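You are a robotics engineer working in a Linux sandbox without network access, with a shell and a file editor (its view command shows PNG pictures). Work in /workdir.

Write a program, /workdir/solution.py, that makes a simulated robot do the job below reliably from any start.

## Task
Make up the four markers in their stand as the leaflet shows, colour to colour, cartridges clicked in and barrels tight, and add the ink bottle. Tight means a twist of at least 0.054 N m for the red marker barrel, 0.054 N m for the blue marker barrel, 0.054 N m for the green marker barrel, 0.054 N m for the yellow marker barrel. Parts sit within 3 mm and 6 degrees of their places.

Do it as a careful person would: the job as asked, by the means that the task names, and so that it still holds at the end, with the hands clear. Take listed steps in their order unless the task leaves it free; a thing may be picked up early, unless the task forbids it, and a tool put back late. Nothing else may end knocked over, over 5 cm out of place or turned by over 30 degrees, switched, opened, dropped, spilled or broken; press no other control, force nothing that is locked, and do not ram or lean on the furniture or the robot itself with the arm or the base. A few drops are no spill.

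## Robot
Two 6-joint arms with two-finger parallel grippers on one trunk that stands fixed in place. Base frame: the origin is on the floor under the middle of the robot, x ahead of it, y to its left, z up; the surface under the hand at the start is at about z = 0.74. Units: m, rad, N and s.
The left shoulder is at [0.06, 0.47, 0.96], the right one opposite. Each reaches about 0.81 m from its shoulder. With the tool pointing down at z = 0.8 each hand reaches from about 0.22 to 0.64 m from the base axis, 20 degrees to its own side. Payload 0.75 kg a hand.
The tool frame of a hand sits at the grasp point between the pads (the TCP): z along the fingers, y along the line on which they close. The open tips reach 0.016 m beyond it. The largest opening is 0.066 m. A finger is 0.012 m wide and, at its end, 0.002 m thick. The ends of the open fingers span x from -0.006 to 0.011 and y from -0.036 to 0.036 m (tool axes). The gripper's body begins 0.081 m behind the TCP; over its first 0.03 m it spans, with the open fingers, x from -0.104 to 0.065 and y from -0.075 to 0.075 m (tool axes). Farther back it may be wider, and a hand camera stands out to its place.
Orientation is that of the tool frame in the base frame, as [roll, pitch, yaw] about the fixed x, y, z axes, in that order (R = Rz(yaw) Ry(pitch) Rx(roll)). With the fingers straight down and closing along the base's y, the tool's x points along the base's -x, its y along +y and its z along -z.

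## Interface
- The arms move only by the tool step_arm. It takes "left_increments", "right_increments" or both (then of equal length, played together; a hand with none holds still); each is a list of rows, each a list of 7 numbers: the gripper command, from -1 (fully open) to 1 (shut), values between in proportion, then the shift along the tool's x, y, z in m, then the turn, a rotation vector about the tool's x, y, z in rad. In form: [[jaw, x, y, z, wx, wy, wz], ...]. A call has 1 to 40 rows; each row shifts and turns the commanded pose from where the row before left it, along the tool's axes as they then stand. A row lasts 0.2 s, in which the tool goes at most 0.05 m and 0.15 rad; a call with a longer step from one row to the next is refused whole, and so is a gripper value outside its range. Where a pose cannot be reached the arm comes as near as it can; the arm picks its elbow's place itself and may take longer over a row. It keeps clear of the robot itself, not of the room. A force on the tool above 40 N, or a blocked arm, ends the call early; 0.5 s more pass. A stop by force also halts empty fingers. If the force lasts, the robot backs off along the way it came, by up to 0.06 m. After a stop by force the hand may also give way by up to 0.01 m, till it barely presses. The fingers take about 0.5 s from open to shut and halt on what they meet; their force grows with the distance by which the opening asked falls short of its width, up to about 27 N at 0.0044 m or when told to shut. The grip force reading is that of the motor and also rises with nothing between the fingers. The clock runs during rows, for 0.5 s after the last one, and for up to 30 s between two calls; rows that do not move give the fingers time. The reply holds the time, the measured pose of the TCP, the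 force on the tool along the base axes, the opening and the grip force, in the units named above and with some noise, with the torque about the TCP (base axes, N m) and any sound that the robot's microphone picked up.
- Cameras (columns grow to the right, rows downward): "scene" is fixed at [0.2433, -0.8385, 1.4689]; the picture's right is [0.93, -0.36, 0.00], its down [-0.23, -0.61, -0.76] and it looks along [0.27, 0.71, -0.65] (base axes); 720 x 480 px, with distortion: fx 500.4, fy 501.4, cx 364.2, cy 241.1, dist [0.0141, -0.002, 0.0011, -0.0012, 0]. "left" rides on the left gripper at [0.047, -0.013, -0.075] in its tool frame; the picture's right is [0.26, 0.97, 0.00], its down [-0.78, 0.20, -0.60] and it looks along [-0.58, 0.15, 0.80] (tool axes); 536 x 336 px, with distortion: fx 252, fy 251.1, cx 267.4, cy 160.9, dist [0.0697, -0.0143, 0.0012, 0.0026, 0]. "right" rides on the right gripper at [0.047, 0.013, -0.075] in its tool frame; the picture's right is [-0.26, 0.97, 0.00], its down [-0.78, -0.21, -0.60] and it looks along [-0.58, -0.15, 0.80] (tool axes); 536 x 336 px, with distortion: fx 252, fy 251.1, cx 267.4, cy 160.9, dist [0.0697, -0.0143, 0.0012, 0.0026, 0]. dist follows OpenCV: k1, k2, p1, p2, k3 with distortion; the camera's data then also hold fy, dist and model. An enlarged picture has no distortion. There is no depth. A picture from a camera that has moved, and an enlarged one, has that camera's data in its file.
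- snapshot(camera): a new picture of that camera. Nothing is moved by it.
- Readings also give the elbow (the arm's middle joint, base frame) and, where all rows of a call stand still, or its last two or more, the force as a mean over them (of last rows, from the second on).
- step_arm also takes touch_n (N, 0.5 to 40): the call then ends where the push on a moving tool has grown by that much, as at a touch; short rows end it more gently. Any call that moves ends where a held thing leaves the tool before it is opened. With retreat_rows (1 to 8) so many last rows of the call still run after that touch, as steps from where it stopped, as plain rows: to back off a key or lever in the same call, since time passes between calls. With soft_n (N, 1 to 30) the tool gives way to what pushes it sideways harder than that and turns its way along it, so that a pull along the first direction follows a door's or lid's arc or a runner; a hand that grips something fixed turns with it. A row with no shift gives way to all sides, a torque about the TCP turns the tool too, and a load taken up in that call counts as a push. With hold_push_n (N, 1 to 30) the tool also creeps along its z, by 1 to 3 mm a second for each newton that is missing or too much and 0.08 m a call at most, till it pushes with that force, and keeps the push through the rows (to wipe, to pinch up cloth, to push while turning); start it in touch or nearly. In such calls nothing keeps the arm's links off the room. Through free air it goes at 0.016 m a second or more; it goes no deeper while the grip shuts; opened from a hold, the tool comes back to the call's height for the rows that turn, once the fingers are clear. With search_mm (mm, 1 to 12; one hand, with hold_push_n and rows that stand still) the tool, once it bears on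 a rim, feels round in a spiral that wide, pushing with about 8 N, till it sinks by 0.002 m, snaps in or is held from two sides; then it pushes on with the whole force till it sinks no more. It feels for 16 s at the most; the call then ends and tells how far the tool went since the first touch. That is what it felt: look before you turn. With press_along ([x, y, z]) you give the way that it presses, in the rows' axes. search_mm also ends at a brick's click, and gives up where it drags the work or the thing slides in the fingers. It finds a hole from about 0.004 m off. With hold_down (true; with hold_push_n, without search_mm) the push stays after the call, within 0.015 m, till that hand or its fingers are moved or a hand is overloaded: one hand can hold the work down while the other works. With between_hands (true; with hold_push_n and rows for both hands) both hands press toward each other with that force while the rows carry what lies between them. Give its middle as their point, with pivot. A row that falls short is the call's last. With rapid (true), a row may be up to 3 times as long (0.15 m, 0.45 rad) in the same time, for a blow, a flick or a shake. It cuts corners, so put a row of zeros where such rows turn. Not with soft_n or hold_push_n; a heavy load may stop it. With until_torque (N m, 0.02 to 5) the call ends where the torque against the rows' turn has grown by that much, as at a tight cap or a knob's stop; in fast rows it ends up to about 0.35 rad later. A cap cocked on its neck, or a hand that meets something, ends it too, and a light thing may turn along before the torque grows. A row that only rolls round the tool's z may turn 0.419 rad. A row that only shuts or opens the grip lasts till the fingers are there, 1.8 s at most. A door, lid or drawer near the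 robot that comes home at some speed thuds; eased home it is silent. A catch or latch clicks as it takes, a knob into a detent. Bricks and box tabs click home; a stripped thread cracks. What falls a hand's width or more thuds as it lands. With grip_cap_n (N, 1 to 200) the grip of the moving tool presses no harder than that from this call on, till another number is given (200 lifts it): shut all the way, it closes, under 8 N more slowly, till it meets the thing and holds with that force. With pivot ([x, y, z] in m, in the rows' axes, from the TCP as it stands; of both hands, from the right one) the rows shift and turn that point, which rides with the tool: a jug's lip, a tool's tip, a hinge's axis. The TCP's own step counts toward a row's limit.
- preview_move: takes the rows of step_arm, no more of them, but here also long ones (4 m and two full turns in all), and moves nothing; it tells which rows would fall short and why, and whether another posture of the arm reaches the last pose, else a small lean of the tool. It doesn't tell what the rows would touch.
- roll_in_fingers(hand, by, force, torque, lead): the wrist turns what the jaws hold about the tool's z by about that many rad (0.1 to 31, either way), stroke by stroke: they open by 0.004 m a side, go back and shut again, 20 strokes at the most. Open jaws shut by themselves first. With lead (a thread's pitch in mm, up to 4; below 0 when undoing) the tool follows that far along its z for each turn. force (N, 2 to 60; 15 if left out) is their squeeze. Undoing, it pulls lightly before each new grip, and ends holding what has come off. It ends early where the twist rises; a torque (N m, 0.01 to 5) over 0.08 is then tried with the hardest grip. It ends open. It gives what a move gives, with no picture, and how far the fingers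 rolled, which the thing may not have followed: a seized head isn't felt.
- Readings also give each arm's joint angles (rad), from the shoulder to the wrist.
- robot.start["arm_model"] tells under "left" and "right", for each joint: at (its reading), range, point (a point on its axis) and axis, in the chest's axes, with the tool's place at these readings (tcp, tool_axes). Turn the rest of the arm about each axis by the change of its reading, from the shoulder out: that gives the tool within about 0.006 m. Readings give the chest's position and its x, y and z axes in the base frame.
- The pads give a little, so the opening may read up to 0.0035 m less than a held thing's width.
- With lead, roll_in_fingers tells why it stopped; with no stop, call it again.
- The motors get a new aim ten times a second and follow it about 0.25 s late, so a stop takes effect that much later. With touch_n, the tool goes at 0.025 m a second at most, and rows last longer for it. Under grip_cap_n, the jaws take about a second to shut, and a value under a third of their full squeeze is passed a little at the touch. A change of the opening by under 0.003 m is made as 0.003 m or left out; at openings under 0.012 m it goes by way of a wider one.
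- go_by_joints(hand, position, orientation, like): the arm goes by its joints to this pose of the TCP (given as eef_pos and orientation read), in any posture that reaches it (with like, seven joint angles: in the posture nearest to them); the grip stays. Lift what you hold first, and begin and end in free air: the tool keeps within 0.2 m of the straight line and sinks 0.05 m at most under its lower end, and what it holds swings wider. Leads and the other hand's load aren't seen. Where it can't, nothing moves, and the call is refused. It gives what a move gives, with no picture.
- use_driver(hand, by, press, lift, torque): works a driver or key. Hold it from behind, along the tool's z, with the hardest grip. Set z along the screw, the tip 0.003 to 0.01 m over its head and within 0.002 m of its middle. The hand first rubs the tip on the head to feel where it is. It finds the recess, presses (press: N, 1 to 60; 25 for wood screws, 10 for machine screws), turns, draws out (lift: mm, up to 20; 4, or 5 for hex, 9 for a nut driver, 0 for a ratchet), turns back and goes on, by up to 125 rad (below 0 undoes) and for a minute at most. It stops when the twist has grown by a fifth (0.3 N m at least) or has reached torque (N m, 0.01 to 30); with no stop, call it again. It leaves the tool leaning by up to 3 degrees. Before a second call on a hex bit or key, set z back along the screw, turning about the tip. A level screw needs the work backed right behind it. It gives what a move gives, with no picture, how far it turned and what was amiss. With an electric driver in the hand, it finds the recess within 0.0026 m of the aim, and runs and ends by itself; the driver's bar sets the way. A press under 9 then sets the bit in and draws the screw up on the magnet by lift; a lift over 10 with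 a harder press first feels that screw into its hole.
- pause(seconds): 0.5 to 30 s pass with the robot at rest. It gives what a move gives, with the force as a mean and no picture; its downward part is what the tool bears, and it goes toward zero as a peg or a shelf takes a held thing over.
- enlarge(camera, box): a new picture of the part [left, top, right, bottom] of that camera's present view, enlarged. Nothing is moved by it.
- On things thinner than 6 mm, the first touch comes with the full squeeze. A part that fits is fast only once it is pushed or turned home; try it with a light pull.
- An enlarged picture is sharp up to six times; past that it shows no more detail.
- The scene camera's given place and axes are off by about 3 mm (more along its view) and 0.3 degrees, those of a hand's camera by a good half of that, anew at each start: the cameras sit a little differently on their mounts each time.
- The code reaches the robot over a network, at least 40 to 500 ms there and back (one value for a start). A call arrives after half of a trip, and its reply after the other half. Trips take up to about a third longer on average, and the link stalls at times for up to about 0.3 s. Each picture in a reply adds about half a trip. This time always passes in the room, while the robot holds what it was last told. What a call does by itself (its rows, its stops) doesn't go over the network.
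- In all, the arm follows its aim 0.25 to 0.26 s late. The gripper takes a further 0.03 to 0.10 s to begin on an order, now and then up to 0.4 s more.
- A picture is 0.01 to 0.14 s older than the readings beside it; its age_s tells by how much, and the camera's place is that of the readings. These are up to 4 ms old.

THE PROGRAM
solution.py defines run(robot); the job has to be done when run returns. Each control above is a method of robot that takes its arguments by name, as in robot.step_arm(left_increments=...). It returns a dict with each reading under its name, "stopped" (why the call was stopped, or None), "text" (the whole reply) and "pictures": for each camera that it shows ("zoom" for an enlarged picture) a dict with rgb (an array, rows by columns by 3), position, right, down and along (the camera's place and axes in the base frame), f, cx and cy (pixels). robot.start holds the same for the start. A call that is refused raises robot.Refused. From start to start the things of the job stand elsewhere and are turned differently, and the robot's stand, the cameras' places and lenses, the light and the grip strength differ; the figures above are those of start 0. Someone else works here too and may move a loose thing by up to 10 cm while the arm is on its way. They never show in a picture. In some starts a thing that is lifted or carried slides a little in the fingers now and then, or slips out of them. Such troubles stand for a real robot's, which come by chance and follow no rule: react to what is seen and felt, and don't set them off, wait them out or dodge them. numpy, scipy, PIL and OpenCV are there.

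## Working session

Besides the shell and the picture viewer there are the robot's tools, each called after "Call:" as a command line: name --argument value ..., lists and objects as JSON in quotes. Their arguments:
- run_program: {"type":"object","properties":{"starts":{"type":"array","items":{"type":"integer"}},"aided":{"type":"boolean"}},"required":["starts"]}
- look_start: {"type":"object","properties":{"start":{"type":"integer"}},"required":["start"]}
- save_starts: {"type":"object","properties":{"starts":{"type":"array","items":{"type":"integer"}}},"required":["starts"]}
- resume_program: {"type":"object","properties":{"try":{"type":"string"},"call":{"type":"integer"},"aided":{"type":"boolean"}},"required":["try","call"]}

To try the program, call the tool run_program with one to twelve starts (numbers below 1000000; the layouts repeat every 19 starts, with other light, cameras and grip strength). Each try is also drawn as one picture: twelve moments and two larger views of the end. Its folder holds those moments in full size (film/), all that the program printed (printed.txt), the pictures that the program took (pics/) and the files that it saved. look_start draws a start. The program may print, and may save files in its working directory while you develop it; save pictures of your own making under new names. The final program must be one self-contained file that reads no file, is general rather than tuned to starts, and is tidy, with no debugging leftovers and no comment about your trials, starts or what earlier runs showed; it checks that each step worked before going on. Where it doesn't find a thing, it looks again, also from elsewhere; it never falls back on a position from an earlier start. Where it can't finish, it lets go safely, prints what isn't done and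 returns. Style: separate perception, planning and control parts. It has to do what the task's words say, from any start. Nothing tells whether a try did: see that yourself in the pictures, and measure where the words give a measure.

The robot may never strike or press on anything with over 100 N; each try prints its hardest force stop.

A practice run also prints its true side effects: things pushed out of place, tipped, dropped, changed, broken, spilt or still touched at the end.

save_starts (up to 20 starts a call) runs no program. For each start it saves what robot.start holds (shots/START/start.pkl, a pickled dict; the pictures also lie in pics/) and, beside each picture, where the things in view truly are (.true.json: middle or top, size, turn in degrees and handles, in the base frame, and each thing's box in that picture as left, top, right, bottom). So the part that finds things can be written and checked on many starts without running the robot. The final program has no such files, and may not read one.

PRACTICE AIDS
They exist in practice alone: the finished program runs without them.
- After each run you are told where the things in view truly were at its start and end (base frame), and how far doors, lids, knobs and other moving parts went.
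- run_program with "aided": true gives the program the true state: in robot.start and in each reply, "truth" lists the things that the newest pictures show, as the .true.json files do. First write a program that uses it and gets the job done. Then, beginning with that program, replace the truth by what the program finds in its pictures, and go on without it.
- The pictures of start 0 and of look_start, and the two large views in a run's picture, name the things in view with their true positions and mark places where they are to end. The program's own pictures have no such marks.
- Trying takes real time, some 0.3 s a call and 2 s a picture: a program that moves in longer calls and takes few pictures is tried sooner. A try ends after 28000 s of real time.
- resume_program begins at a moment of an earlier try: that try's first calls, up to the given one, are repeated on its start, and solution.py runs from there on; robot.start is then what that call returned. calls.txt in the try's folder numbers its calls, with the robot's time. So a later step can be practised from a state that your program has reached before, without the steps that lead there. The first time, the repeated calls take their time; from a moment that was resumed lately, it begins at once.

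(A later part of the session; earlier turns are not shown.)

```bash
cd /workdir; cat src/i_job.py
```

```text
# ======================================================================
# The job
# ======================================================================

UPRIGHT_REACH, BOTTLE_REACH, LEANING_REACH = 0.58, 0.68, 0.725   # from a shoulder, as the fingers lean more and more
SETBACKS = 7   # per part, before it is given up


class Job:
    """The left hand fetches nibs and cartridges; the right one, which reaches the stand upright, does the rest."""

    def __init__(self, robot):
        self.link, self.scene = Link(robot), Scene()
        chest = np.array(robot.start["chest position"], float)
        self.hands = [Hand(Arm(self.link, name, Kinematics(robot.start["arm_model"][name], chest)), self.scene)
                      for name in ("left", "right")]
        self.left, self.right = self.hands
        self.left.partner, self.right.partner = self.right, self.left
        self.arms = [hand.kin for hand in self.hands]
        self.home, self.current, self.strokes = None, None, 0

    def working(self, hand):
        """A hand, with the other one out of its way."""
        hand.partner.park()
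        return hand

    def hand_of(self, kin):
        return self.working(self.hands[self.arms.index(kin)])

    # ---- finding things

    def scene_view(self):
        view = View(self.link.call("snapshot", camera="scene")["pictures"]["scene"])
        view.white = white_of(view)
        return view

    def look_at(self, target, unlike=()):
        """A picture of a place by the hand that is nearer to it, or else by the other; None if neither can."""
        for hand in sorted(self.hands, key=lambda hand: norm(target - hand.kin.shoulder)):
            view = self.working(hand).look_at(target, unlike=unlike)
            if view:
                return view
        return None

    def locate_stand(self, hand=None):
        """Find the stand, first about where it was and then all over the table."""
        scene, views = self.scene, []
        places = [scene.stand[:3, 3]] * 2 + [np.array([x, y, STAND_TOP]) for x in (0.42, 0.55) for y in (0.0, -0.15, 0.15)]
        for place in places:
            view = hand.look_at(place) if hand and not views else self.look_at(place, views)
            fit = view and find_stand(view, scene.filled())
            dbg("locate", view, fit, scene.stand)
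            if fit:
                scene.put_stand(fit.T)
                return
            views += [view] if view else []
            hand = None
        raise Trouble("the stand isn't to be found")

    def calibrate_arms(self):
        """Learn both arms' errors from the stand. Returns the pictures taken."""
        scene = self.scene
        scene.stand = stand_pose([0.5, 0.0, 0.0])
        for hand in self.hands:
            hand.park()
        fit = find_stand(self.scene_view())
        if fit:
            scene.put_stand(fit.T)
        else:
            self.locate_stand()
        for _ in range(3):
            seen = [self.working(hand).sightings() for hand in self.hands]
            if all(len(sightings) >= 4 for _, sightings in seen):
                group = [sighting for _, sightings in seen for sighting in sightings]
                place = calibrate([group])[0]
                misfits = [norm(sighting.misfit(place)) for sighting in group]
                dbg("calibrated", place, np.round(misfits, 1))
                if np.percentile(misfits, 80) < 8:
                    scene.put_stand(stand_pose(place))
                    return [hand.arm.corrected(view) for hand, (views, _) in zip(self.hands, seen) for view in views]
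                for kin in self.arms:
                    kin.set_errors(np.zeros(18))
            self.locate_stand()
        raise Trouble("the arms couldn't be calibrated")

    def view_board(self, hand):
        """Pictures that take in the whole of the board on a hand's side."""
        self.working(hand)
        return [view for y in (0.25, 0.45) for view in [hand.look_at(np.array([0.45, hand.side * y, BOARD_TOP]), 0.36)] if view]

    def survey(self, earlier):
        """Find the boards, the parts on them and the table's edge."""
        scene, every = self.scene, list(earlier)
        for hand, shapes in ((self.right, (BARREL, BOTTLE)), (self.left, (NIB, CARTRIDGE))):
            views = self.view_board(hand)
            fit = find_board(views, hand.side)
            board = fit.T if fit else shift(0.45, hand.side * 0.35, BOARD_TOP)
            for x, y in ((-0.11, -0.06), (-0.11, 0.06), (0.03, 0.06), (0.03, -0.06)):
                views += [view for view in [hand.look_at(apply(board, [x, y, 0.0]), unlike=views[2:])] if view]
            fit = find_board(views, hand.side)
            if fit:
                scene.put_board(hand.side, fit.T)
                scene.back = max(scene.back, fit.T[0, 3] + BOARD_HALF[0] + 0.06)
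            for view in views: dbg("survey", view, None, None)
            self.take_stock(views[2:], [part for part in scene.parts.values() if part.shape in shapes])
            for view in views[2:]:
                scene.add_collars(find_collars(view, scene.on_board))
            every += views
        front = find_front(every)
        scene.front = front if front else min([board[0, 3] - BOARD_HALF[0] for board in scene.boards.values()], default=0.3)
        scene.unseen, self.home = 0.0, scene.stand
        dbg("front", front, scene.back)

    def take_stock(self, views, parts):
        """Place each of some missing parts where the pictures show it best and no other part is."""
        scene = self.scene
        found = [(fit, part) for part in parts
                 for fit in agreed_parts(views, part.shape, part.colour, scene.floor, scene.in_work_area)]
        for fit, part in sorted(found, key=lambda pair: -pair[0].score):
            middle = apply(fit.T, EZ * part.shape.length / 2)
            taken = any(other.colour == part.colour and other.shape is not COLLAR and norm(other.middle - middle) < 0.03
                        for other in scene.things())
            if part.T is None and fit.score > 0.2 and not taken:
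                scene.rest(part, fit.T)
                dbg("stock", part, fit.score)

    def search(self, part):
        """Look for a missing part, first where it last was and then farther and farther from there."""
        scene, views = self.scene, []
        if part.last_seen is not None and scene.on_board(part.last_seen):   # the whole board may have been moved
            hand = min(self.hands, key=lambda hand: norm(part.last_seen - hand.kin.shoulder))
            fit = find_board(self.view_board(hand), hand.side)
            dbg("board", fit and place_of(fit.T), place_of(scene.boards[hand.side]))
            if fit and norm(fit.T[:2, 3] - scene.boards.get(hand.side, fit.T)[:2, 3]) > 0.006:
                scene.put_board(hand.side, fit.T)
        last = scene.stand[:3, 3] if part.last_seen is None else part.last_seen
        last = np.array([*last[:2], BOARD_TOP])
        places = sorted((np.array([x, y, BOARD_TOP]) for x in (scene.front + 0.08, scene.front + 0.25)
                         for y in np.arange(-0.6, 0.61, 0.15)), key=lambda place: norm(place - last))
        for place in [last] + places:
            for _ in range(2):
                view = self.look_at(place, views[-1:])
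                views += [view] if view else []
                if view: dbg("search", view, None, None)
            self.take_stock(views[-2:], [part])
            if part.T is not None:
                return
        part.setbacks += 3
        raise Trouble(f"the {part.name} isn't to be found")

    # ---- the steps

    def slide_stand(self, shortfall):
        """Slide the stand, with whichever hands are free, until a measure of its place is met. Returns whether it is."""
        scene = self.scene
        for _ in range(8):
            if shortfall(planar(scene.stand[:3, 3]), heading(scene.stand[:3, 0])) <= 0:
                return True
            stroke = next_stroke(scene, [hand.kin for hand in self.hands if not hand.held], shortfall)
            if stroke is None or self.strokes >= 30:
                break
            self.strokes += 1
            dbg("stroke", stroke)
            hand, before = self.hand_of(stroke.kin), scene.stand
            hand.shove(stroke)
            self.locate_stand(hand)
            if norm(place_of(scene.stand) - place_of(before)) < 0.005:
                scene.failed_strokes.append((stroke.kin, planar(stroke.way)))
        return False

    def fetch(self, parts):
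        """Take up the handiest of some loose parts."""
        self.current, pick = best_move(self.arms, self.scene, parts)
        if pick is None:
            self.current = part = min(parts, key=lambda part: part.setbacks)
            part.lose()
            raise Trouble(f"there is no way to take the {part.name}")
        part, hand = self.current, self.hand_of(pick.kin)
        hand.arm.grip(pick.opening)
        if not hand.inspect(part, pick.tool):
            part.setbacks += 0.5
            return
        pick = best_move(self.arms, self.scene, [part])[1]
        if pick is None:
            raise Trouble(f"there is no room to take the {part.name}")
        dbg("pick", part, pick)
        hand = self.hand_of(pick.kin)
        hand.take(part, pick)
        if pick.leave is None:
            hand.check_held()
        else:
            hand.put_down(pick.leave)

    def deliver(self, hand):
        """Bring the part that a hand holds to its seat, by way of the other hand if need be."""
        part = self.current = hand.held
        if best_seating(hand.kin, self.scene, part, hand.grasp) is None:
            self.working(hand).partner.receive()
            hand = hand.partner
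        self.working(hand).insert()
        hand.check_seat(part, RESTS_BELOW[part.shape])

    def fasten(self, part):
        self.current = part
        if part.shape is CARTRIDGE and not part.clicked:
            self.working(self.right).click_in(part)
        elif part.shape is BARREL:
            self.working(self.right).screw_on(part)
            self.right.check_seat(part, 0.003)
        part.done = True
        dbg("done", part)

    def workable(self, shape):
        """A measure of how far places of the stand are from letting the arms fit a kind of part and what follows it."""
        scene, right = self.scene, self.right.kin
        if shape is BOTTLE:
            return within_reach(scene, [scene.parts[BOTTLE, None]], [(right, BOTTLE_REACH)])
        reaches = [(right, UPRIGHT_REACH)] + ([] if shape is BARREL else [(self.left.kin, LEANING_REACH)])
        return within_reach(scene, [scene.parts[BARREL, colour] for colour in COLOURS], reaches)

    def advance(self, parts):
        """Do the next thing toward getting some parts of one kind into the stand."""
        self.slide_stand(self.workable(parts[0].shape))
        holding = [hand for hand in self.hands if hand.held]
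        seated = [part for part in parts if part.in_stand]
        missing = [part for part in parts if part.T is None]
        if holding:
            self.deliver(holding[0])
        elif seated:
            self.fasten(seated[0])
        elif missing:
            self.current = missing[0]
            self.search(missing[0])
        else:
            self.fetch(parts)

    def lay_down(self, hand):
        part = hand.held
        T = best_laying(hand.kin, self.scene, part, hand.grasp)
        if T is None:
            raise Trouble(f"there is no place to leave the {part.name}")
        self.working(hand).put_down(T)
        part.lose()

    def recover(self, trouble):
        """Get both hands into free air and catch up with what has changed."""
        print(f"setback: {trouble}")
        dbg("trouble", trouble)
        if self.current:
            self.current.setbacks += 1
        for hand in sorted(self.hands, key=lambda hand: bool(hand.held)):
            if not hand.parked():
                hand.retreat()
        for hand in self.hands:
            hand.park()
        self.locate_stand()
        for hand in self.hands:
            hand.fumbles += 1
            if hand.held and hand.fumbles > 2:
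                self.lay_down(hand)

    def due(self, shape):
        """The parts of a kind that are still to be fitted and can be."""
        under = {CARTRIDGE: NIB, BARREL: CARTRIDGE}.get(shape)
        return [part for part in self.scene.parts.values() if part.shape is shape and not part.done
                and part.setbacks < SETBACKS and (under is None or self.scene.parts[under, part.colour].done)]

    def attempt(self, step, *arguments):
        """Run a step; after a setback, recover. Returns whether the step went through."""
        self.current = None
        try:
            step(*arguments)
            return True
        except Trouble as trouble:
            try:
                self.recover(trouble)
            except Trouble as further:
                print(f"setback: {further}")
                dbg("trouble", further)
            return False

    def prepare(self):
        self.survey(self.calibrate_arms())

    def fit_all(self, shape):
        for _ in range(60):
            if not self.due(shape):
                break
            self.attempt(self.advance, self.due(shape))

    def return_stand(self):
        for _ in range(2):
            if self.attempt(self.slide_stand, near_to(self.home)):
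                break

    def review(self, part):
        self.current = part
        self.working(self.right).check_seat(part, 0.003, at_hand=False)

    def assemble(self):
        """Fit the parts in the leaflet's order, put the stand back, and make good what a last look finds amiss."""
        for _ in range(2):
            for shape in (NIB, CARTRIDGE, BARREL):
                self.fit_all(shape)
            if self.workable(BOTTLE)(planar(self.home[:3, 3]), heading(self.home[:3, 0])) < -0.02:
                self.return_stand()   # the empty recess gives the fingers a hold
            self.fit_all(BOTTLE)
            self.return_stand()
            shown = [part for part in self.scene.parts.values() if part.done and part.shape in (BARREL, BOTTLE)]
            if all([self.attempt(self.review, part) for part in shown]):
                break

    def finish(self):
        """Lay down whatever is still held, get the hands clear and tell what isn't done."""
        for hand in self.hands * 2:
            if hand.still_holds():
                self.attempt(self.lay_down, hand)
        for hand in self.hands:
            self.attempt(hand.park)
        left_over = [part.name for part in self.scene.parts.values() if not part.done]
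        print("not fitted: " + ", ".join(left_over) if left_over else "all parts are fitted")
        if self.home is not None and near_to(self.home)(planar(self.scene.stand[:3, 3]), heading(self.scene.stand[:3, 0])) > 0.01:
            print("the stand isn't back in its place")


def run(robot):
    job = Job(robot)
    if any(job.attempt(job.prepare) for _ in range(3)):
        job.assemble()
    job.finish()
```

```bash
cd /workdir; cat src/f_plan.py
```

```text
# ======================================================================
# Planning: the scene, and what the hand would touch in it
# ======================================================================


BODY_FRONT, BODY_TOP = 0.19, 0.855   # the robot's own trunk, with the margin that the arms keep from it
SEAT_HEIGHT = {NIB: -0.030, CARTRIDGE: 0.012, BARREL: 0.012, BOTTLE: -0.012}   # of each part's foot, over the stand's top


def frustum(z0, x0, y0, z1, x1, y1, spacing):
    """Points all over a block with a rectangle at each end; lengths in mm, the result in m."""
    counts = [int(size / spacing) + 2 for size in (np.ptp([*x0, *x1]), np.ptp([*y0, *y1]), abs(z1 - z0))]
    u, v, w = (grid.ravel() for grid in np.meshgrid(*(np.linspace(0, 1, count) for count in counts)))
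    ends = [np.column_stack([x[0] + u * (x[1] - x[0]), y[0] + v * (y[1] - y[0]), np.full(len(u), z)])
            for x, y, z in ((x0, y0, z0), (x1, y1, z1))]
    return (ends[0] + w[:, None] * (ends[1] - ends[0]))[(u * (1 - u) * v * (1 - v) * w * (1 - w)) == 0] / 1000


def block(x, y, z, spacing=11):
    return frustum(z[0], x, y, z[1], x, y, spacing)


def finger_points(fineness):
    return np.vstack([frustum(17.4, (-1.7, 8), (0, 2), 0, (-8, 11.6), (0, 9.5), 5 / fineness),
                      frustum(0, (-8, 11.6), (0, 9.5), -25, (-19, 18), (2, 21), 8 / fineness),
                      frustum(-25, (-24, 24), (3, 24), -68, (-30, 32), (6, 31), 11 / fineness)])


FINGER, FINE_FINGER = finger_points(1), finger_points(3)
HAND_BODY = np.vstack([block((-38, 35), (-81, 81), (-65, -100)), block((35, 69), (-32, 32), (-62, -92)),
                       block((-113, -60), (-28, 28), (-86, -137)), block((-60, 15), (-30, 30), (-100, -130), 15),
                       block((-40, 40), (-40, 40), (-130, -240), 20)])


def hand_points(opening, finger=FINGER):
    finger = finger + EY * opening / 2
    return np.vstack([finger, finger * [1, -1, 1], HAND_BODY])


def box_distance(points, half):
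    beyond = np.abs(points) - half
    return np.linalg.norm(np.maximum(beyond, 0), axis=-1) + np.minimum(beyond.max(-1), 0)


class Part:
    """A part and its pose, which is None while the part is in a hand or its whereabouts are unknown."""

    def __init__(self, shape, colour=None, T=None):
        self.shape, self.colour, self.T = shape, colour, T
        self.name = f"{colour} {shape.kind}" if colour else shape.kind
        self.in_stand = self.clicked = self.done = False
        self.last_seen, self.setbacks = None, 0

    def lose(self):
        self.last_seen, self.T, self.in_stand, self.done = self.middle, None, False, False

    @property
    def middle(self):
        return apply(self.T, EZ * self.shape.length / 2)

    @property
    def upright(self):
        return self.T[2, 2] > 0.8

    def distance(self, points):
        local = apply(inv(self.T), points)
        low, high, radius = self.shape.cylinders.T
        out = np.hypot(local[:, 0], local[:, 1])[:, None] - radius
        beyond = np.maximum(low - local[:, 2:], local[:, 2:] - high)
        return float(np.min(np.hypot(np.maximum(out, 0), np.maximum(beyond, 0)) + np.minimum(np.maximum(out, beyond), 0)))


class Scene:
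    """What is known of the things on the table."""

    def __init__(self):
        self.stand = None
        self.parts = {(shape, colour): Part(shape, colour) for shape in (NIB, CARTRIDGE, BARREL) for colour in COLOURS}
        self.parts[BOTTLE, None] = Part(BOTTLE)
        self.collars, self.boards, self.failed_strokes = [], {}, []
        self.front, self.back = 0.3, 0.62
        self.unseen = 0.84   # the height up to which things that haven't been found yet may stand
        self.level = 0.0   # how much higher than their nominal heights the floors appeared at the last close look

    def things(self):
        return [part for part in [*self.parts.values(), *self.collars] if part.T is not None]

    def in_work_area(self, point):
        return self.front - 0.1 < point[0] < self.back - 0.02 and abs(point[1]) < 0.9

    def on_board(self, point):
        return self.floor(point) == BOARD_TOP

    def add_collars(self, poses):
        for T in poses:
            if all(norm(T[:3, 3] - old.T[:3, 3]) > 0.018 for old in self.collars):
                self.collars.append(Part(COLLAR, None, T))

    def rest(self, part, T, close=False):
        """Take a loose part to be at a pose, set down flat if it nearly is. A close look tells the floor's level."""
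        part.T, part.in_stand = T, False
        axis = EZ if part.upright else unit(T[:3, 2] * [1, 1, 0])
        under = part.shape.length / 2 if part.upright else part.shape.radius
        afloat = part.middle[2] - under - self.floor(part.middle)
        if angle_between(axis, T[:3, 2]) < 0.09 and abs(afloat) < 0.006:
            if close:
                self.level = float(np.clip(afloat, -0.003, 0.003))
            middle = part.middle + EZ * (self.level - afloat)
            part.T = pose(turn_between(T[:3, 2], axis) @ T[:3, :3], middle - axis * part.shape.length / 2)

    def put_stand(self, T):
        """Take the stand, with all that is in it, to be at a new pose."""
        T = stand_pose(place_of(T))
        for part in self.things():
            if part.in_stand:
                part.T = T @ inv(self.stand) @ part.T
        self.stand = T

    def put_board(self, side, T):
        """Take a board, with all that is on it, to be at a new pose."""
        T = stand_pose(place_of(T)) @ shift(z=BOARD_TOP - STAND_TOP)
        if side in self.boards:
            move, back = T @ inv(self.boards[side]), inv(self.boards[side])
            for part in [*self.parts.values(), *self.collars]:
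                where = part.last_seen if part.T is None else part.middle
                if where is not None and np.all(np.abs(apply(back, where)[:2]) < BOARD_HALF):
                    part.T, part.last_seen = None if part.T is None else move @ part.T, apply(move, where)
        self.boards[side] = T

    @staticmethod
    def socket(part):
        """Where along the stand a part belongs."""
        return RECESS_X if part.shape is BOTTLE else SOCKET_X[part.colour]

    def seat(self, part):
        """A part's pose once it is in place."""
        return self.stand @ shift(self.socket(part), 0.0, SEAT_HEIGHT[part.shape])

    def put_in(self, part):
        part.T, part.in_stand = self.seat(part), True

    def filled(self):
        return [part.colour or "bottle" for part in self.things() if part.in_stand]

    def floor(self, points):
        """Height of the table, or of the board or the stand on it, under points."""
        points = np.asarray(points, float)
        height = np.full(points.shape[:-1], TABLE_Z)
        tops = [(board, BOARD_HALF, BOARD_TOP) for board in self.boards.values()] + [(self.stand, STAND_HALF, STAND_TOP)]
        for T, half, top in tops:
            height[np.all(np.abs(apply(inv(T), points)[..., :2]) < half, axis=-1)] = top
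        return height

    def clearance(self, points, ignore=(), enough=0.03):
        """Least distance of points from the scene, up to `enough`; `ignore` may hold parts, "stand" and "floor"."""
        least = min(enough, np.min(self.back + 0.25 * (points[:, 2] - TABLE_Z) - points[:, 0]))
        points = points[points[:, 2] < 0.885 + enough]
        if not len(points):
            return least
        least = min(least, np.min(np.maximum(points[:, 0] - BODY_FRONT, points[:, 2] - BODY_TOP)),
                    points[:, 2].min() - self.unseen)
        if "floor" not in ignore:
            least = min(least, np.min(points[:, 2] - self.floor(points)) - self.level)
        if "stand" not in ignore:
            local = apply(inv(self.stand), points) + EZ * STAND_HEIGHT / 2
            least = min(least, box_distance(local, (*STAND_HALF, STAND_HEIGHT / 2)).min())
        for part in self.things():
            if part not in ignore:
                near = np.abs(points - part.middle).max(1) < part.shape.length / 2 + part.shape.radius + max(least, 0)
                if near.any():
                    least = min(least, part.distance(points[near]) + (0.0 if part.upright else 0.002))
        return least


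def grasp_pose(lean, height, pad=PAD):
    """A part's pose in the tool frame when pinched at a height; at a positive lean its foot is on the camera's side."""
    up = np.array([-math.sin(lean), 0.0, -math.cos(lean)])
    return pose(np.column_stack([EY, np.cross(up, EY), up]), pad - up * height)


def arm_points(kin, q, points):
    """Points over an arm's forearm and its hand."""
    elbow, wrist = kin.chain(q)[:2]
    forearm = np.linspace(elbow, wrist, 12)[:, None] + 0.035 * np.vstack([np.eye(3), -np.eye(3)])
    return np.vstack([forearm.reshape(-1, 3), apply(kin.forward(q), points)])


def route(kin, scene, start, goal, points, others, margin=0.012):
    """Joint stations that take the hand through free air, clear of the `others` points too, or None."""
    others = cKDTree(others)

    def gap(q):
        cloud = arm_points(kin, q, points)
        return min(scene.clearance(cloud), others.query(cloud, distance_upper_bound=0.06)[0].min() - 0.02)

    def free(a, b):
        count = int(np.max(np.abs(b - a) * [30, 30, 25, 8, 12, 8])) + 2
        needed = np.minimum(margin, np.minimum(gap(a) + 0.004 * np.arange(count), gap(b) + 0.004 * np.arange(count)[::-1]))
        return all(gap(a + (b - a) * k / (count - 1)) > needed[k] - 0.003 for k in range(count))

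    def lifted(q, height):
        over = kin.inverse(raised(kin.forward(q), height))
        return over if over is not None else q - np.array([0, height / 0.5, 0, 0, 0, 0])

    if free(start, goal):
        return [goal]
    for height in (0.04, 0.08, 0.13, 0.2):
        first, last = lifted(start, height), lifted(goal, height)
        if free(start, first) and free(last, goal):
            for tuck in (0.0, 0.25, 0.5):
                middle = (first + last) / 2 - np.array([0, tuck, -0.5 * tuck, 0, 0, 0])
                if free(first, middle) and free(middle, last):
                    return [first, middle, last, goal]
    return None


def merit(kin, scene, poses, points, ignore=()):
    """How good a run of tool poses is for the arm's joints and for clearance (up to 2), or None if it won't do."""
    leeway, gap = 0.25, 0.008
    joints = [kin.inverse(T, 0.04) for T in poses]
    if any(q is None for q in joints) or np.ptp(joints, axis=0).max() > 0.9:
        return None
    for T, q in zip(poses, joints):
        leeway, gap = min(leeway, kin.leeway(q)), scene.clearance(apply(T, points), ignore, gap)
        if gap < 0.0012:
            return None
    return math.sqrt(leeway / 0.25) + math.sqrt(gap / 0.008)


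class Pick:
    """A way to pinch a part: the arm, the tool's pose, the part's width there and the opening to come in with."""

    def __init__(self, merit, kin, tool, width, opening):
        self.merit, self.kin, self.tool, self.width, self.opening = merit, kin, tool, width, opening
        self.leave = None   # where the part is to be put down again, if it is only being moved


def best_pick(options):
    return max(options, key=lambda pick: pick.merit, default=None)


def best_of(ways):
    return max(ways, key=lambda way: way[0], default=None)


def try_pick(kin, scene, part, tool, width, cost=0.0):
    """The pick near a tool pose with the widest opening that there is room for, if there is any."""
    if tool[2, 2] > -0.5 or kin.inverse(tool, 0.04) is None:
        return None
    for slack in (0.016, 0.011, 0.007):
        opening = min(width + slack, FULL_OPENING)
        tips = apply(tool, [[x, side * opening / 2, TIP_Z] for side in (-1, 1) for x in TIP_X])
        lift = max(0.0, np.max(scene.floor(tips) + scene.level + 0.0025 - tips[:, 2]))
        if not part.upright and tips[:, 2].reshape(2, 2).min(1).mean() + lift > apply(tool, PAD)[2] - 0.0018:
            continue
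        T = raised(tool, lift)
        poses = [T, backed(T, 0.02), backed(T, 0.05), raised(T, GRIPS[part.shape][3])]
        value = merit(kin, scene, poses, hand_points(opening), [part])
        if value is not None:
            return Pick(value + 40 * slack - cost, kin, T, width, opening)
    return None


def picks(kin, scene, part, lean, height, cost=0.0, skew=0.0):
    """The ways to pinch a part across its axis at a height, the fingers leaning to it by an angle.

    With a skew they come askew to a lying part, which then swivels as they shut.
    """
    low, high, radii = part.shape.cylinders.T
    width = 2 * radii[(high > height - 0.0065) & (part.upright | (low < height + 0.0065))].max()
    if not part.upright:
        level = math.atan2(-part.T[2, 0], part.T[2, 1])
        turns = [(level + flip + tilt, 3 * abs(tilt)) for flip in (0.0, math.pi) for tilt in (0.0, -0.15, 0.15)]
    elif part.shape is NIB:
        turns = [(turn, 0.0) for turn in np.arange(6) * math.pi / 3 + math.pi / 6]
    else:
        turns = [(turn, 0.0) for turn in np.arange(24) * math.pi / 12]
    pinch = apply(part.T, EZ * height)
    T = pose(rot(EZ * skew), pinch) @ pose(p=-pinch) @ part.T
    width = (width + 0.014 * abs(math.sin(skew))) / math.cos(skew)
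    options = (try_pick(kin, scene, part, turned(T, turn) @ inv(grasp_pose(math.radians(lean), height)), width,
                        cost + extra) for turn, extra in turns)
    return [pick for pick in options if pick]


def lengthwise_picks(kin, scene, part, cost):
    """The ways to pinch a short lying part by its two ends."""
    if part.upright or part.shape.length > FULL_OPENING - 0.01:
        return []
    options = []
    for sign, tilt in itertools.product((1, -1), (0.0, -0.3, 0.3)):
        y = sign * part.T[:3, 2]
        z = rot(y * tilt) @ unit(y * y[2] - EZ)
        tool = pose(np.column_stack([np.cross(y, z), y, z]), part.middle) @ pose(p=-PAD)
        options.append(try_pick(kin, scene, part, tool, part.shape.length, cost + abs(tilt)))
    return [pick for pick in options if pick]


def placements(kin, scene, part, grasp, target, turns, lift, ignore=()):
    """The ways (merit, tool pose) to put a held part at a target, turned about its axis by any of the given angles."""
    points = hand_points(2 * part.shape.radius + 0.009)
    for turn in turns:
        tool = turned(target, turn) @ inv(grasp)
        value = merit(kin, scene, [tool, backed(tool, 0.03), raised(tool, lift)], points, [part, *ignore])
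        if value is not None:
            yield value, tool


def in_sight(view, points):
    """Share of some points that a picture shows clear of its borders and of the fingers."""
    pixels = view.pixels(points)
    ahead = apply(inv(view.frame), points)[:, 2] > 0.02
    return float(np.mean(ahead & view.inside(pixels, 8) & (view.sample(pixels, view.hidden) < 0.5)))


def facing(mount, target, azimuth, elevation, distance, spin=0.0, row=-0.22):
    """The tool pose whose camera looks down at a target, which then shows a little above the picture's middle."""
    ray = mount[:3, :3] @ unit([0.0, row, 1.0])
    sight = flat(azimuth) * math.cos(elevation) - EZ * math.sin(elevation)
    R = pointing(azimuth, 0.0, spin)
    R = turn_between(R @ ray, sight) @ R
    return pose(R, target - distance * sight - R @ mount[:3, 3])


def viewpoints(kin, mount, scene, target, distances, points, elevations=(0.8, 1.1, 1.4)):
    """Joint angles from which the hand's camera has a target in view, with the hand well clear of everything."""
    found = []
    for distance, elevation, azimuth, spin in itertools.product(
            distances, elevations, np.arange(12) * math.pi / 6, np.arange(4) * math.pi / 2):
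        tool = facing(mount, target, azimuth, elevation, distance, spin)
        q = kin.inverse(tool, 0.15) if tool[2, 2] < -0.6 else None
        if q is not None and abs(q[3]) < 1.8 and abs(q[5]) < 2.6:
            cloud = apply(tool, points)
            if cloud[:, 2].min() > 0.85 and scene.clearance(cloud) > 0.025:
                found.append(q)
    return found


def effort(a, b):
    return norm((a - b) * [2.0, 2.0, 2.0, 1.0, 1.0, 0.7])


def varied_tour(options, start, count):
    """Some of the given joint angles, as unlike each other as may be, in a handy order."""
    chosen, tour = [min(options, key=lambda q: effort(q, start))], [start]
    while len(chosen) < count:
        chosen.append(max(options, key=lambda q: min(effort(q, other) for other in chosen)))
    while chosen:
        tour.append(chosen.pop(int(np.argmin([effort(q, tour[-1]) for q in chosen]))))
    return tour[1:]


# Per kind of part: the height at which to pinch it, the leans of the fingers to it (degrees, the best first) when
# it stands and when it lies, and how far to lift it.
GRIPS = {NIB: (0.038, (30, 20, 40, 50, 10, 0), (48, 52, 44, 56, 60, 64), 0.04),
         CARTRIDGE: (0.053, (15, 20, 10, 25, 30, 0, 36, 42), (50, 54, 46, 58, 62), 0.035),
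         BARREL: (0.070, (0, 10, 20, 30, 40), (50, 54, 46, 58, 62), 0.045),
         BOTTLE: (0.055, (0, 10, 20, 30, 40), (50, 54, 46, 58, 62), 0.04)}
OFFER_LEANS = (110, 120, 100, 130, 90)   # of fingers that take a lying part to hand it on, away from its top
OFFER_HEIGHT = {NIB: 0.023, CARTRIDGE: 0.030, BARREL: 0.038, BOTTLE: 0.022}
MEETING_HEIGHT, MEETING_SLACK = 0.90, 0.012
# Heights of a part over its seat: where it meets the rims that it has to clear, and where it hovers before that.
RIMS = {NIB: (0.012,), CARTRIDGE: (0.0089,), BARREL: (0.062, 0.0089), BOTTLE: (0.012,)}
HOVER = {NIB: 0.036, CARTRIDGE: 0.022, BARREL: 0.070, BOTTLE: 0.025}
SAFELY_IN = {NIB: 0.004, CARTRIDGE: 0.0035, BARREL: 0.002, BOTTLE: 0.005}   # below a rim
RUN_UP = 0.006   # above the hovering height, for the joints to take up their play


def best_seating(kin, scene, part, grasp):
    """The best way (merit, tool pose) to bring a part in a given grasp to its seat, or None."""
    turns = np.arange(6) * math.pi / 3 if part.shape is NIB else np.arange(24) * math.pi / 12
    short = 0.005 if part.shape is NIB else 0.0
    options = placements(kin, scene, part, grasp, raised(scene.seat(part), short), turns, HOVER[part.shape] + RUN_UP - short)
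    return best_of((value, raised(tool, -short)) for value, tool in options)


def best_transfer(kin, scene, part, quick=False):
    """The best pick from which a part can go straight to its seat, or None."""
    height, standing, lying_down, _ = GRIPS[part.shape]
    leans, options = standing if part.upright else lying_down, []
    for rank, lean in enumerate(leans[:3] if quick else leans):
        pick = best_pick(picks(kin, scene, part, lean, height, 0.06 * rank))
        seating = pick and best_seating(kin, scene, part, inv(pick.tool) @ part.T)
        if seating:
            pick.merit += seating[0] - 2
            options.append(pick)
    return best_pick(options)


def free_spots(scene, part, near):
    """Places on the boards and on the table next to them with room for a part, the nearest to a point first."""
    spots = []
    for board in scene.boards.values():
        for x, y in itertools.product(np.arange(-0.12, 0.13, 0.03), np.arange(-0.21, 0.22, 0.03)):
            spot = apply(board, [x, y, 0.0])
            around = spot + ring(8) * (part.shape.length / 2 + 0.008)
            floors = scene.floor(around)
            spot[2] = around[:, 2] = floors.max() + 0.01
            if np.ptp(floors) == 0 and floors[0] < STAND_TOP and around[:, 0].min() > scene.front + 0.01:
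                if scene.clearance(np.vstack([around, spot]), [part, "floor"]) > 0.008:
                    spots.append(spot - EZ * 0.01)
    return sorted(spots, key=lambda spot: norm(spot - near))


def best_restaging(kin, scene, part, onward):
    """A pick that moves a part to where `onward()` finds a good way to take it, or None."""
    height, standing, _, lift = GRIPS[part.shape]
    if part.upright:
        options = [pick for rank, lean in enumerate(standing) for pick in picks(kin, scene, part, lean, height, 0.06 * rank)]
    else:
        options = lengthwise_picks(kin, scene, part, 0.7)
        for skew in (0.0, 0.35, -0.35, 0.7, -0.7):
            for lean, share in itertools.product((90, 75, 105, 60, 120, 45, 135), (0.6, 0.75, 0.45, 0.87, 0.96)):
                cost = 0.004 * abs(lean - 90) + abs(share - 0.6)
                options += picks(kin, scene, part, lean, share * part.shape.length, cost, skew)
            if options:
                break
    pick = best_pick(options)
    if pick is None:
        return None
    was, ways = part.T, []
    ground = pose(p=[*part.middle[:2], apply(was, part.shape.hull())[:, 2].min()])
    for rank, spot in enumerate(free_spots(scene, part, part.middle)[::2]):
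        for turn in np.arange(-3, 5) * math.pi / 4:
            move = pose(rot(EZ * turn), spot) @ inv(ground)
            tool = move @ pick.tool
            down = merit(kin, scene, [tool, raised(tool, lift)], hand_points(pick.opening), [part, "floor"])
            if down is not None:
                part.T = move @ was
                following = onward()
                part.T = was
                if following:
                    ways.append((down + following.merit - 0.03 * rank - 0.03 * abs(turn), move @ was))
        if len(ways) > 8:
            break
    if not ways:
        return None
    pick.leave = best_of(ways)[1]
    return pick


def meetings(shape, given):
    """The grasps (merit, grasp) in which a second hand can take a part by its top from a hand that holds it."""
    width = 2 * shape.radius
    other = cKDTree(apply(inv(given), hand_points(width + 0.004, FINE_FINGER)))
    points, found = np.vstack([hand_points(width), hand_points(width + MEETING_SLACK)]), []
    needed = np.where(points[:, 2] > -0.012, 0.0025, 0.012)
    turns = np.arange(6) * math.pi / 3 + math.pi / 6 if shape is NIB else np.arange(12) * math.pi / 6
    for lean, turn in itertools.product((0, 15, 30), turns):
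        grasp = turned(grasp_pose(math.radians(lean), GRIPS[shape][0]), turn)
        room = min(np.min(other.query(apply(inv(grasp), points - EZ * back), distance_upper_bound=0.04)[0] / needed)
                   for back in (0.0, 0.015, 0.04))
        if room > 1:
            found.append((0.5 * min(room, 2.5) - 0.02 * abs(lean - 15), grasp))
    return sorted(found, key=lambda way: -way[0])


def best_handover(giver, taker, scene, part, given):
    """The best way (merit, giver's tool pose, taker's grasp) to pass a held part on in the air, or None."""
    ways, side = [], np.sign(taker.shoulder[1])
    for value, grasp in meetings(part.shape, given):
        seating = best_seating(taker, scene, part, grasp)
        if seating is None:
            continue
        for x, azimuth, tilt, spin in itertools.product((0.37, 0.43), -side * np.radians([60, 90, 120]),
                                                        (0.4, 0.7, 1.0), np.arange(12) * math.pi / 6):
            taking = pose(pointing(azimuth, tilt, spin), [x, 0.0, MEETING_HEIGHT])
            giving = taking @ grasp @ inv(given)
            joints = [giver.inverse(giving, 0.15), taker.inverse(taking, 0.15)]
            if all(q is not None for q in joints) and giver.inverse(backed(giving, 0.08), 0.1) is not None:
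                if taker.inverse(backed(taking, 0.08), 0.1) is not None:
                    ease = sum(min(kin.leeway(q), 0.4) - 0.1 * abs(q[3]) for kin, q in zip((giver, taker), joints))
                    ways.append((value + seating[0] + ease, giving, grasp))
        if len(ways) > 40:
            break
    for way in sorted(ways, key=lambda way: -way[0]):
        if all(scene.clearance(apply(T, hand_points(0.03))) > 0.02 for T in (way[1], way[1] @ given @ inv(way[2]))):
            return way
    return None


def best_offer(giver, taker, scene, part, quick=False):
    """The best pick of a lying part from which the other hand can take it over and seat it, or None."""
    options = [pick for rank, lean in enumerate(OFFER_LEANS[:1] if quick else OFFER_LEANS) for sign in (1, -1)
               for pick in picks(giver, scene, part, sign * lean, OFFER_HEIGHT[part.shape], 0.08 * rank)]
    for pick in sorted(options, key=lambda pick: -pick.merit)[:4]:
        if quick or best_handover(giver, taker, scene, part, inv(pick.tool) @ part.T):
            return pick
    return None


def best_fetch(arms, scene, part, quick=False):
    """The best pick by one of the arms (left, right) from which a part gets to its seat, or None."""
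    options = []
    for giver, taker in (arms, arms[::-1]):
        ways = [(best_transfer(giver, scene, part, quick), giver, 0.0 if part.upright else 1.5)]
        if not part.upright:
            ways.append((best_offer(giver, taker, scene, part, quick), taker, 0.0))
        for pick, seater, cost in ways:
            if pick:
                pick.merit -= cost + 0.5 * (seater is arms[0])
                options.append(pick)
    return best_pick(options)


def best_move(arms, scene, parts):
    """Which of some loose parts to take next and how: on to its seat if any can be, else to a better place."""
    options = [(part, best_fetch(arms, scene, part)) for part in parts]
    if not any(pick for _, pick in options):
        options = [(part, best_restaging(kin, scene, part, lambda: best_fetch(arms, scene, part, True)))
                   for part in parts for kin in arms]
    return max(((part, pick) for part, pick in options if pick), default=(None, None),
               key=lambda option: option[1].merit - option[0].setbacks)


def best_laying(kin, scene, part, grasp):
    """The pose in which to leave a held part at a free spot so that it has the least way to fall, or None."""
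    points, ways = hand_points(2 * part.shape.radius + 0.012), []
    hull = apply(grasp, part.shape.hull())
    for spot in free_spots(scene, part, kin.shoulder + 0.45 * EX)[:12]:
        for tilt, spin in itertools.product((0.0, 0.45, 0.9), np.arange(4) * math.pi / 2):
            R = pointing(heading(spot - kin.shoulder), tilt, spin)
            middle, under = R @ hull.mean(0), min((hull @ R[2]).min(), (points @ R[2]).min() - 0.004)
            tool = pose(R, spot - [middle[0], middle[1], under])
            value = merit(kin, scene, [tool, raised(tool, 0.04)], points, [part])
            if value is not None:
                ways.append((value - 100 * (middle[2] - under), tool @ grasp))
    return best_of(ways)[1] if ways else None
```

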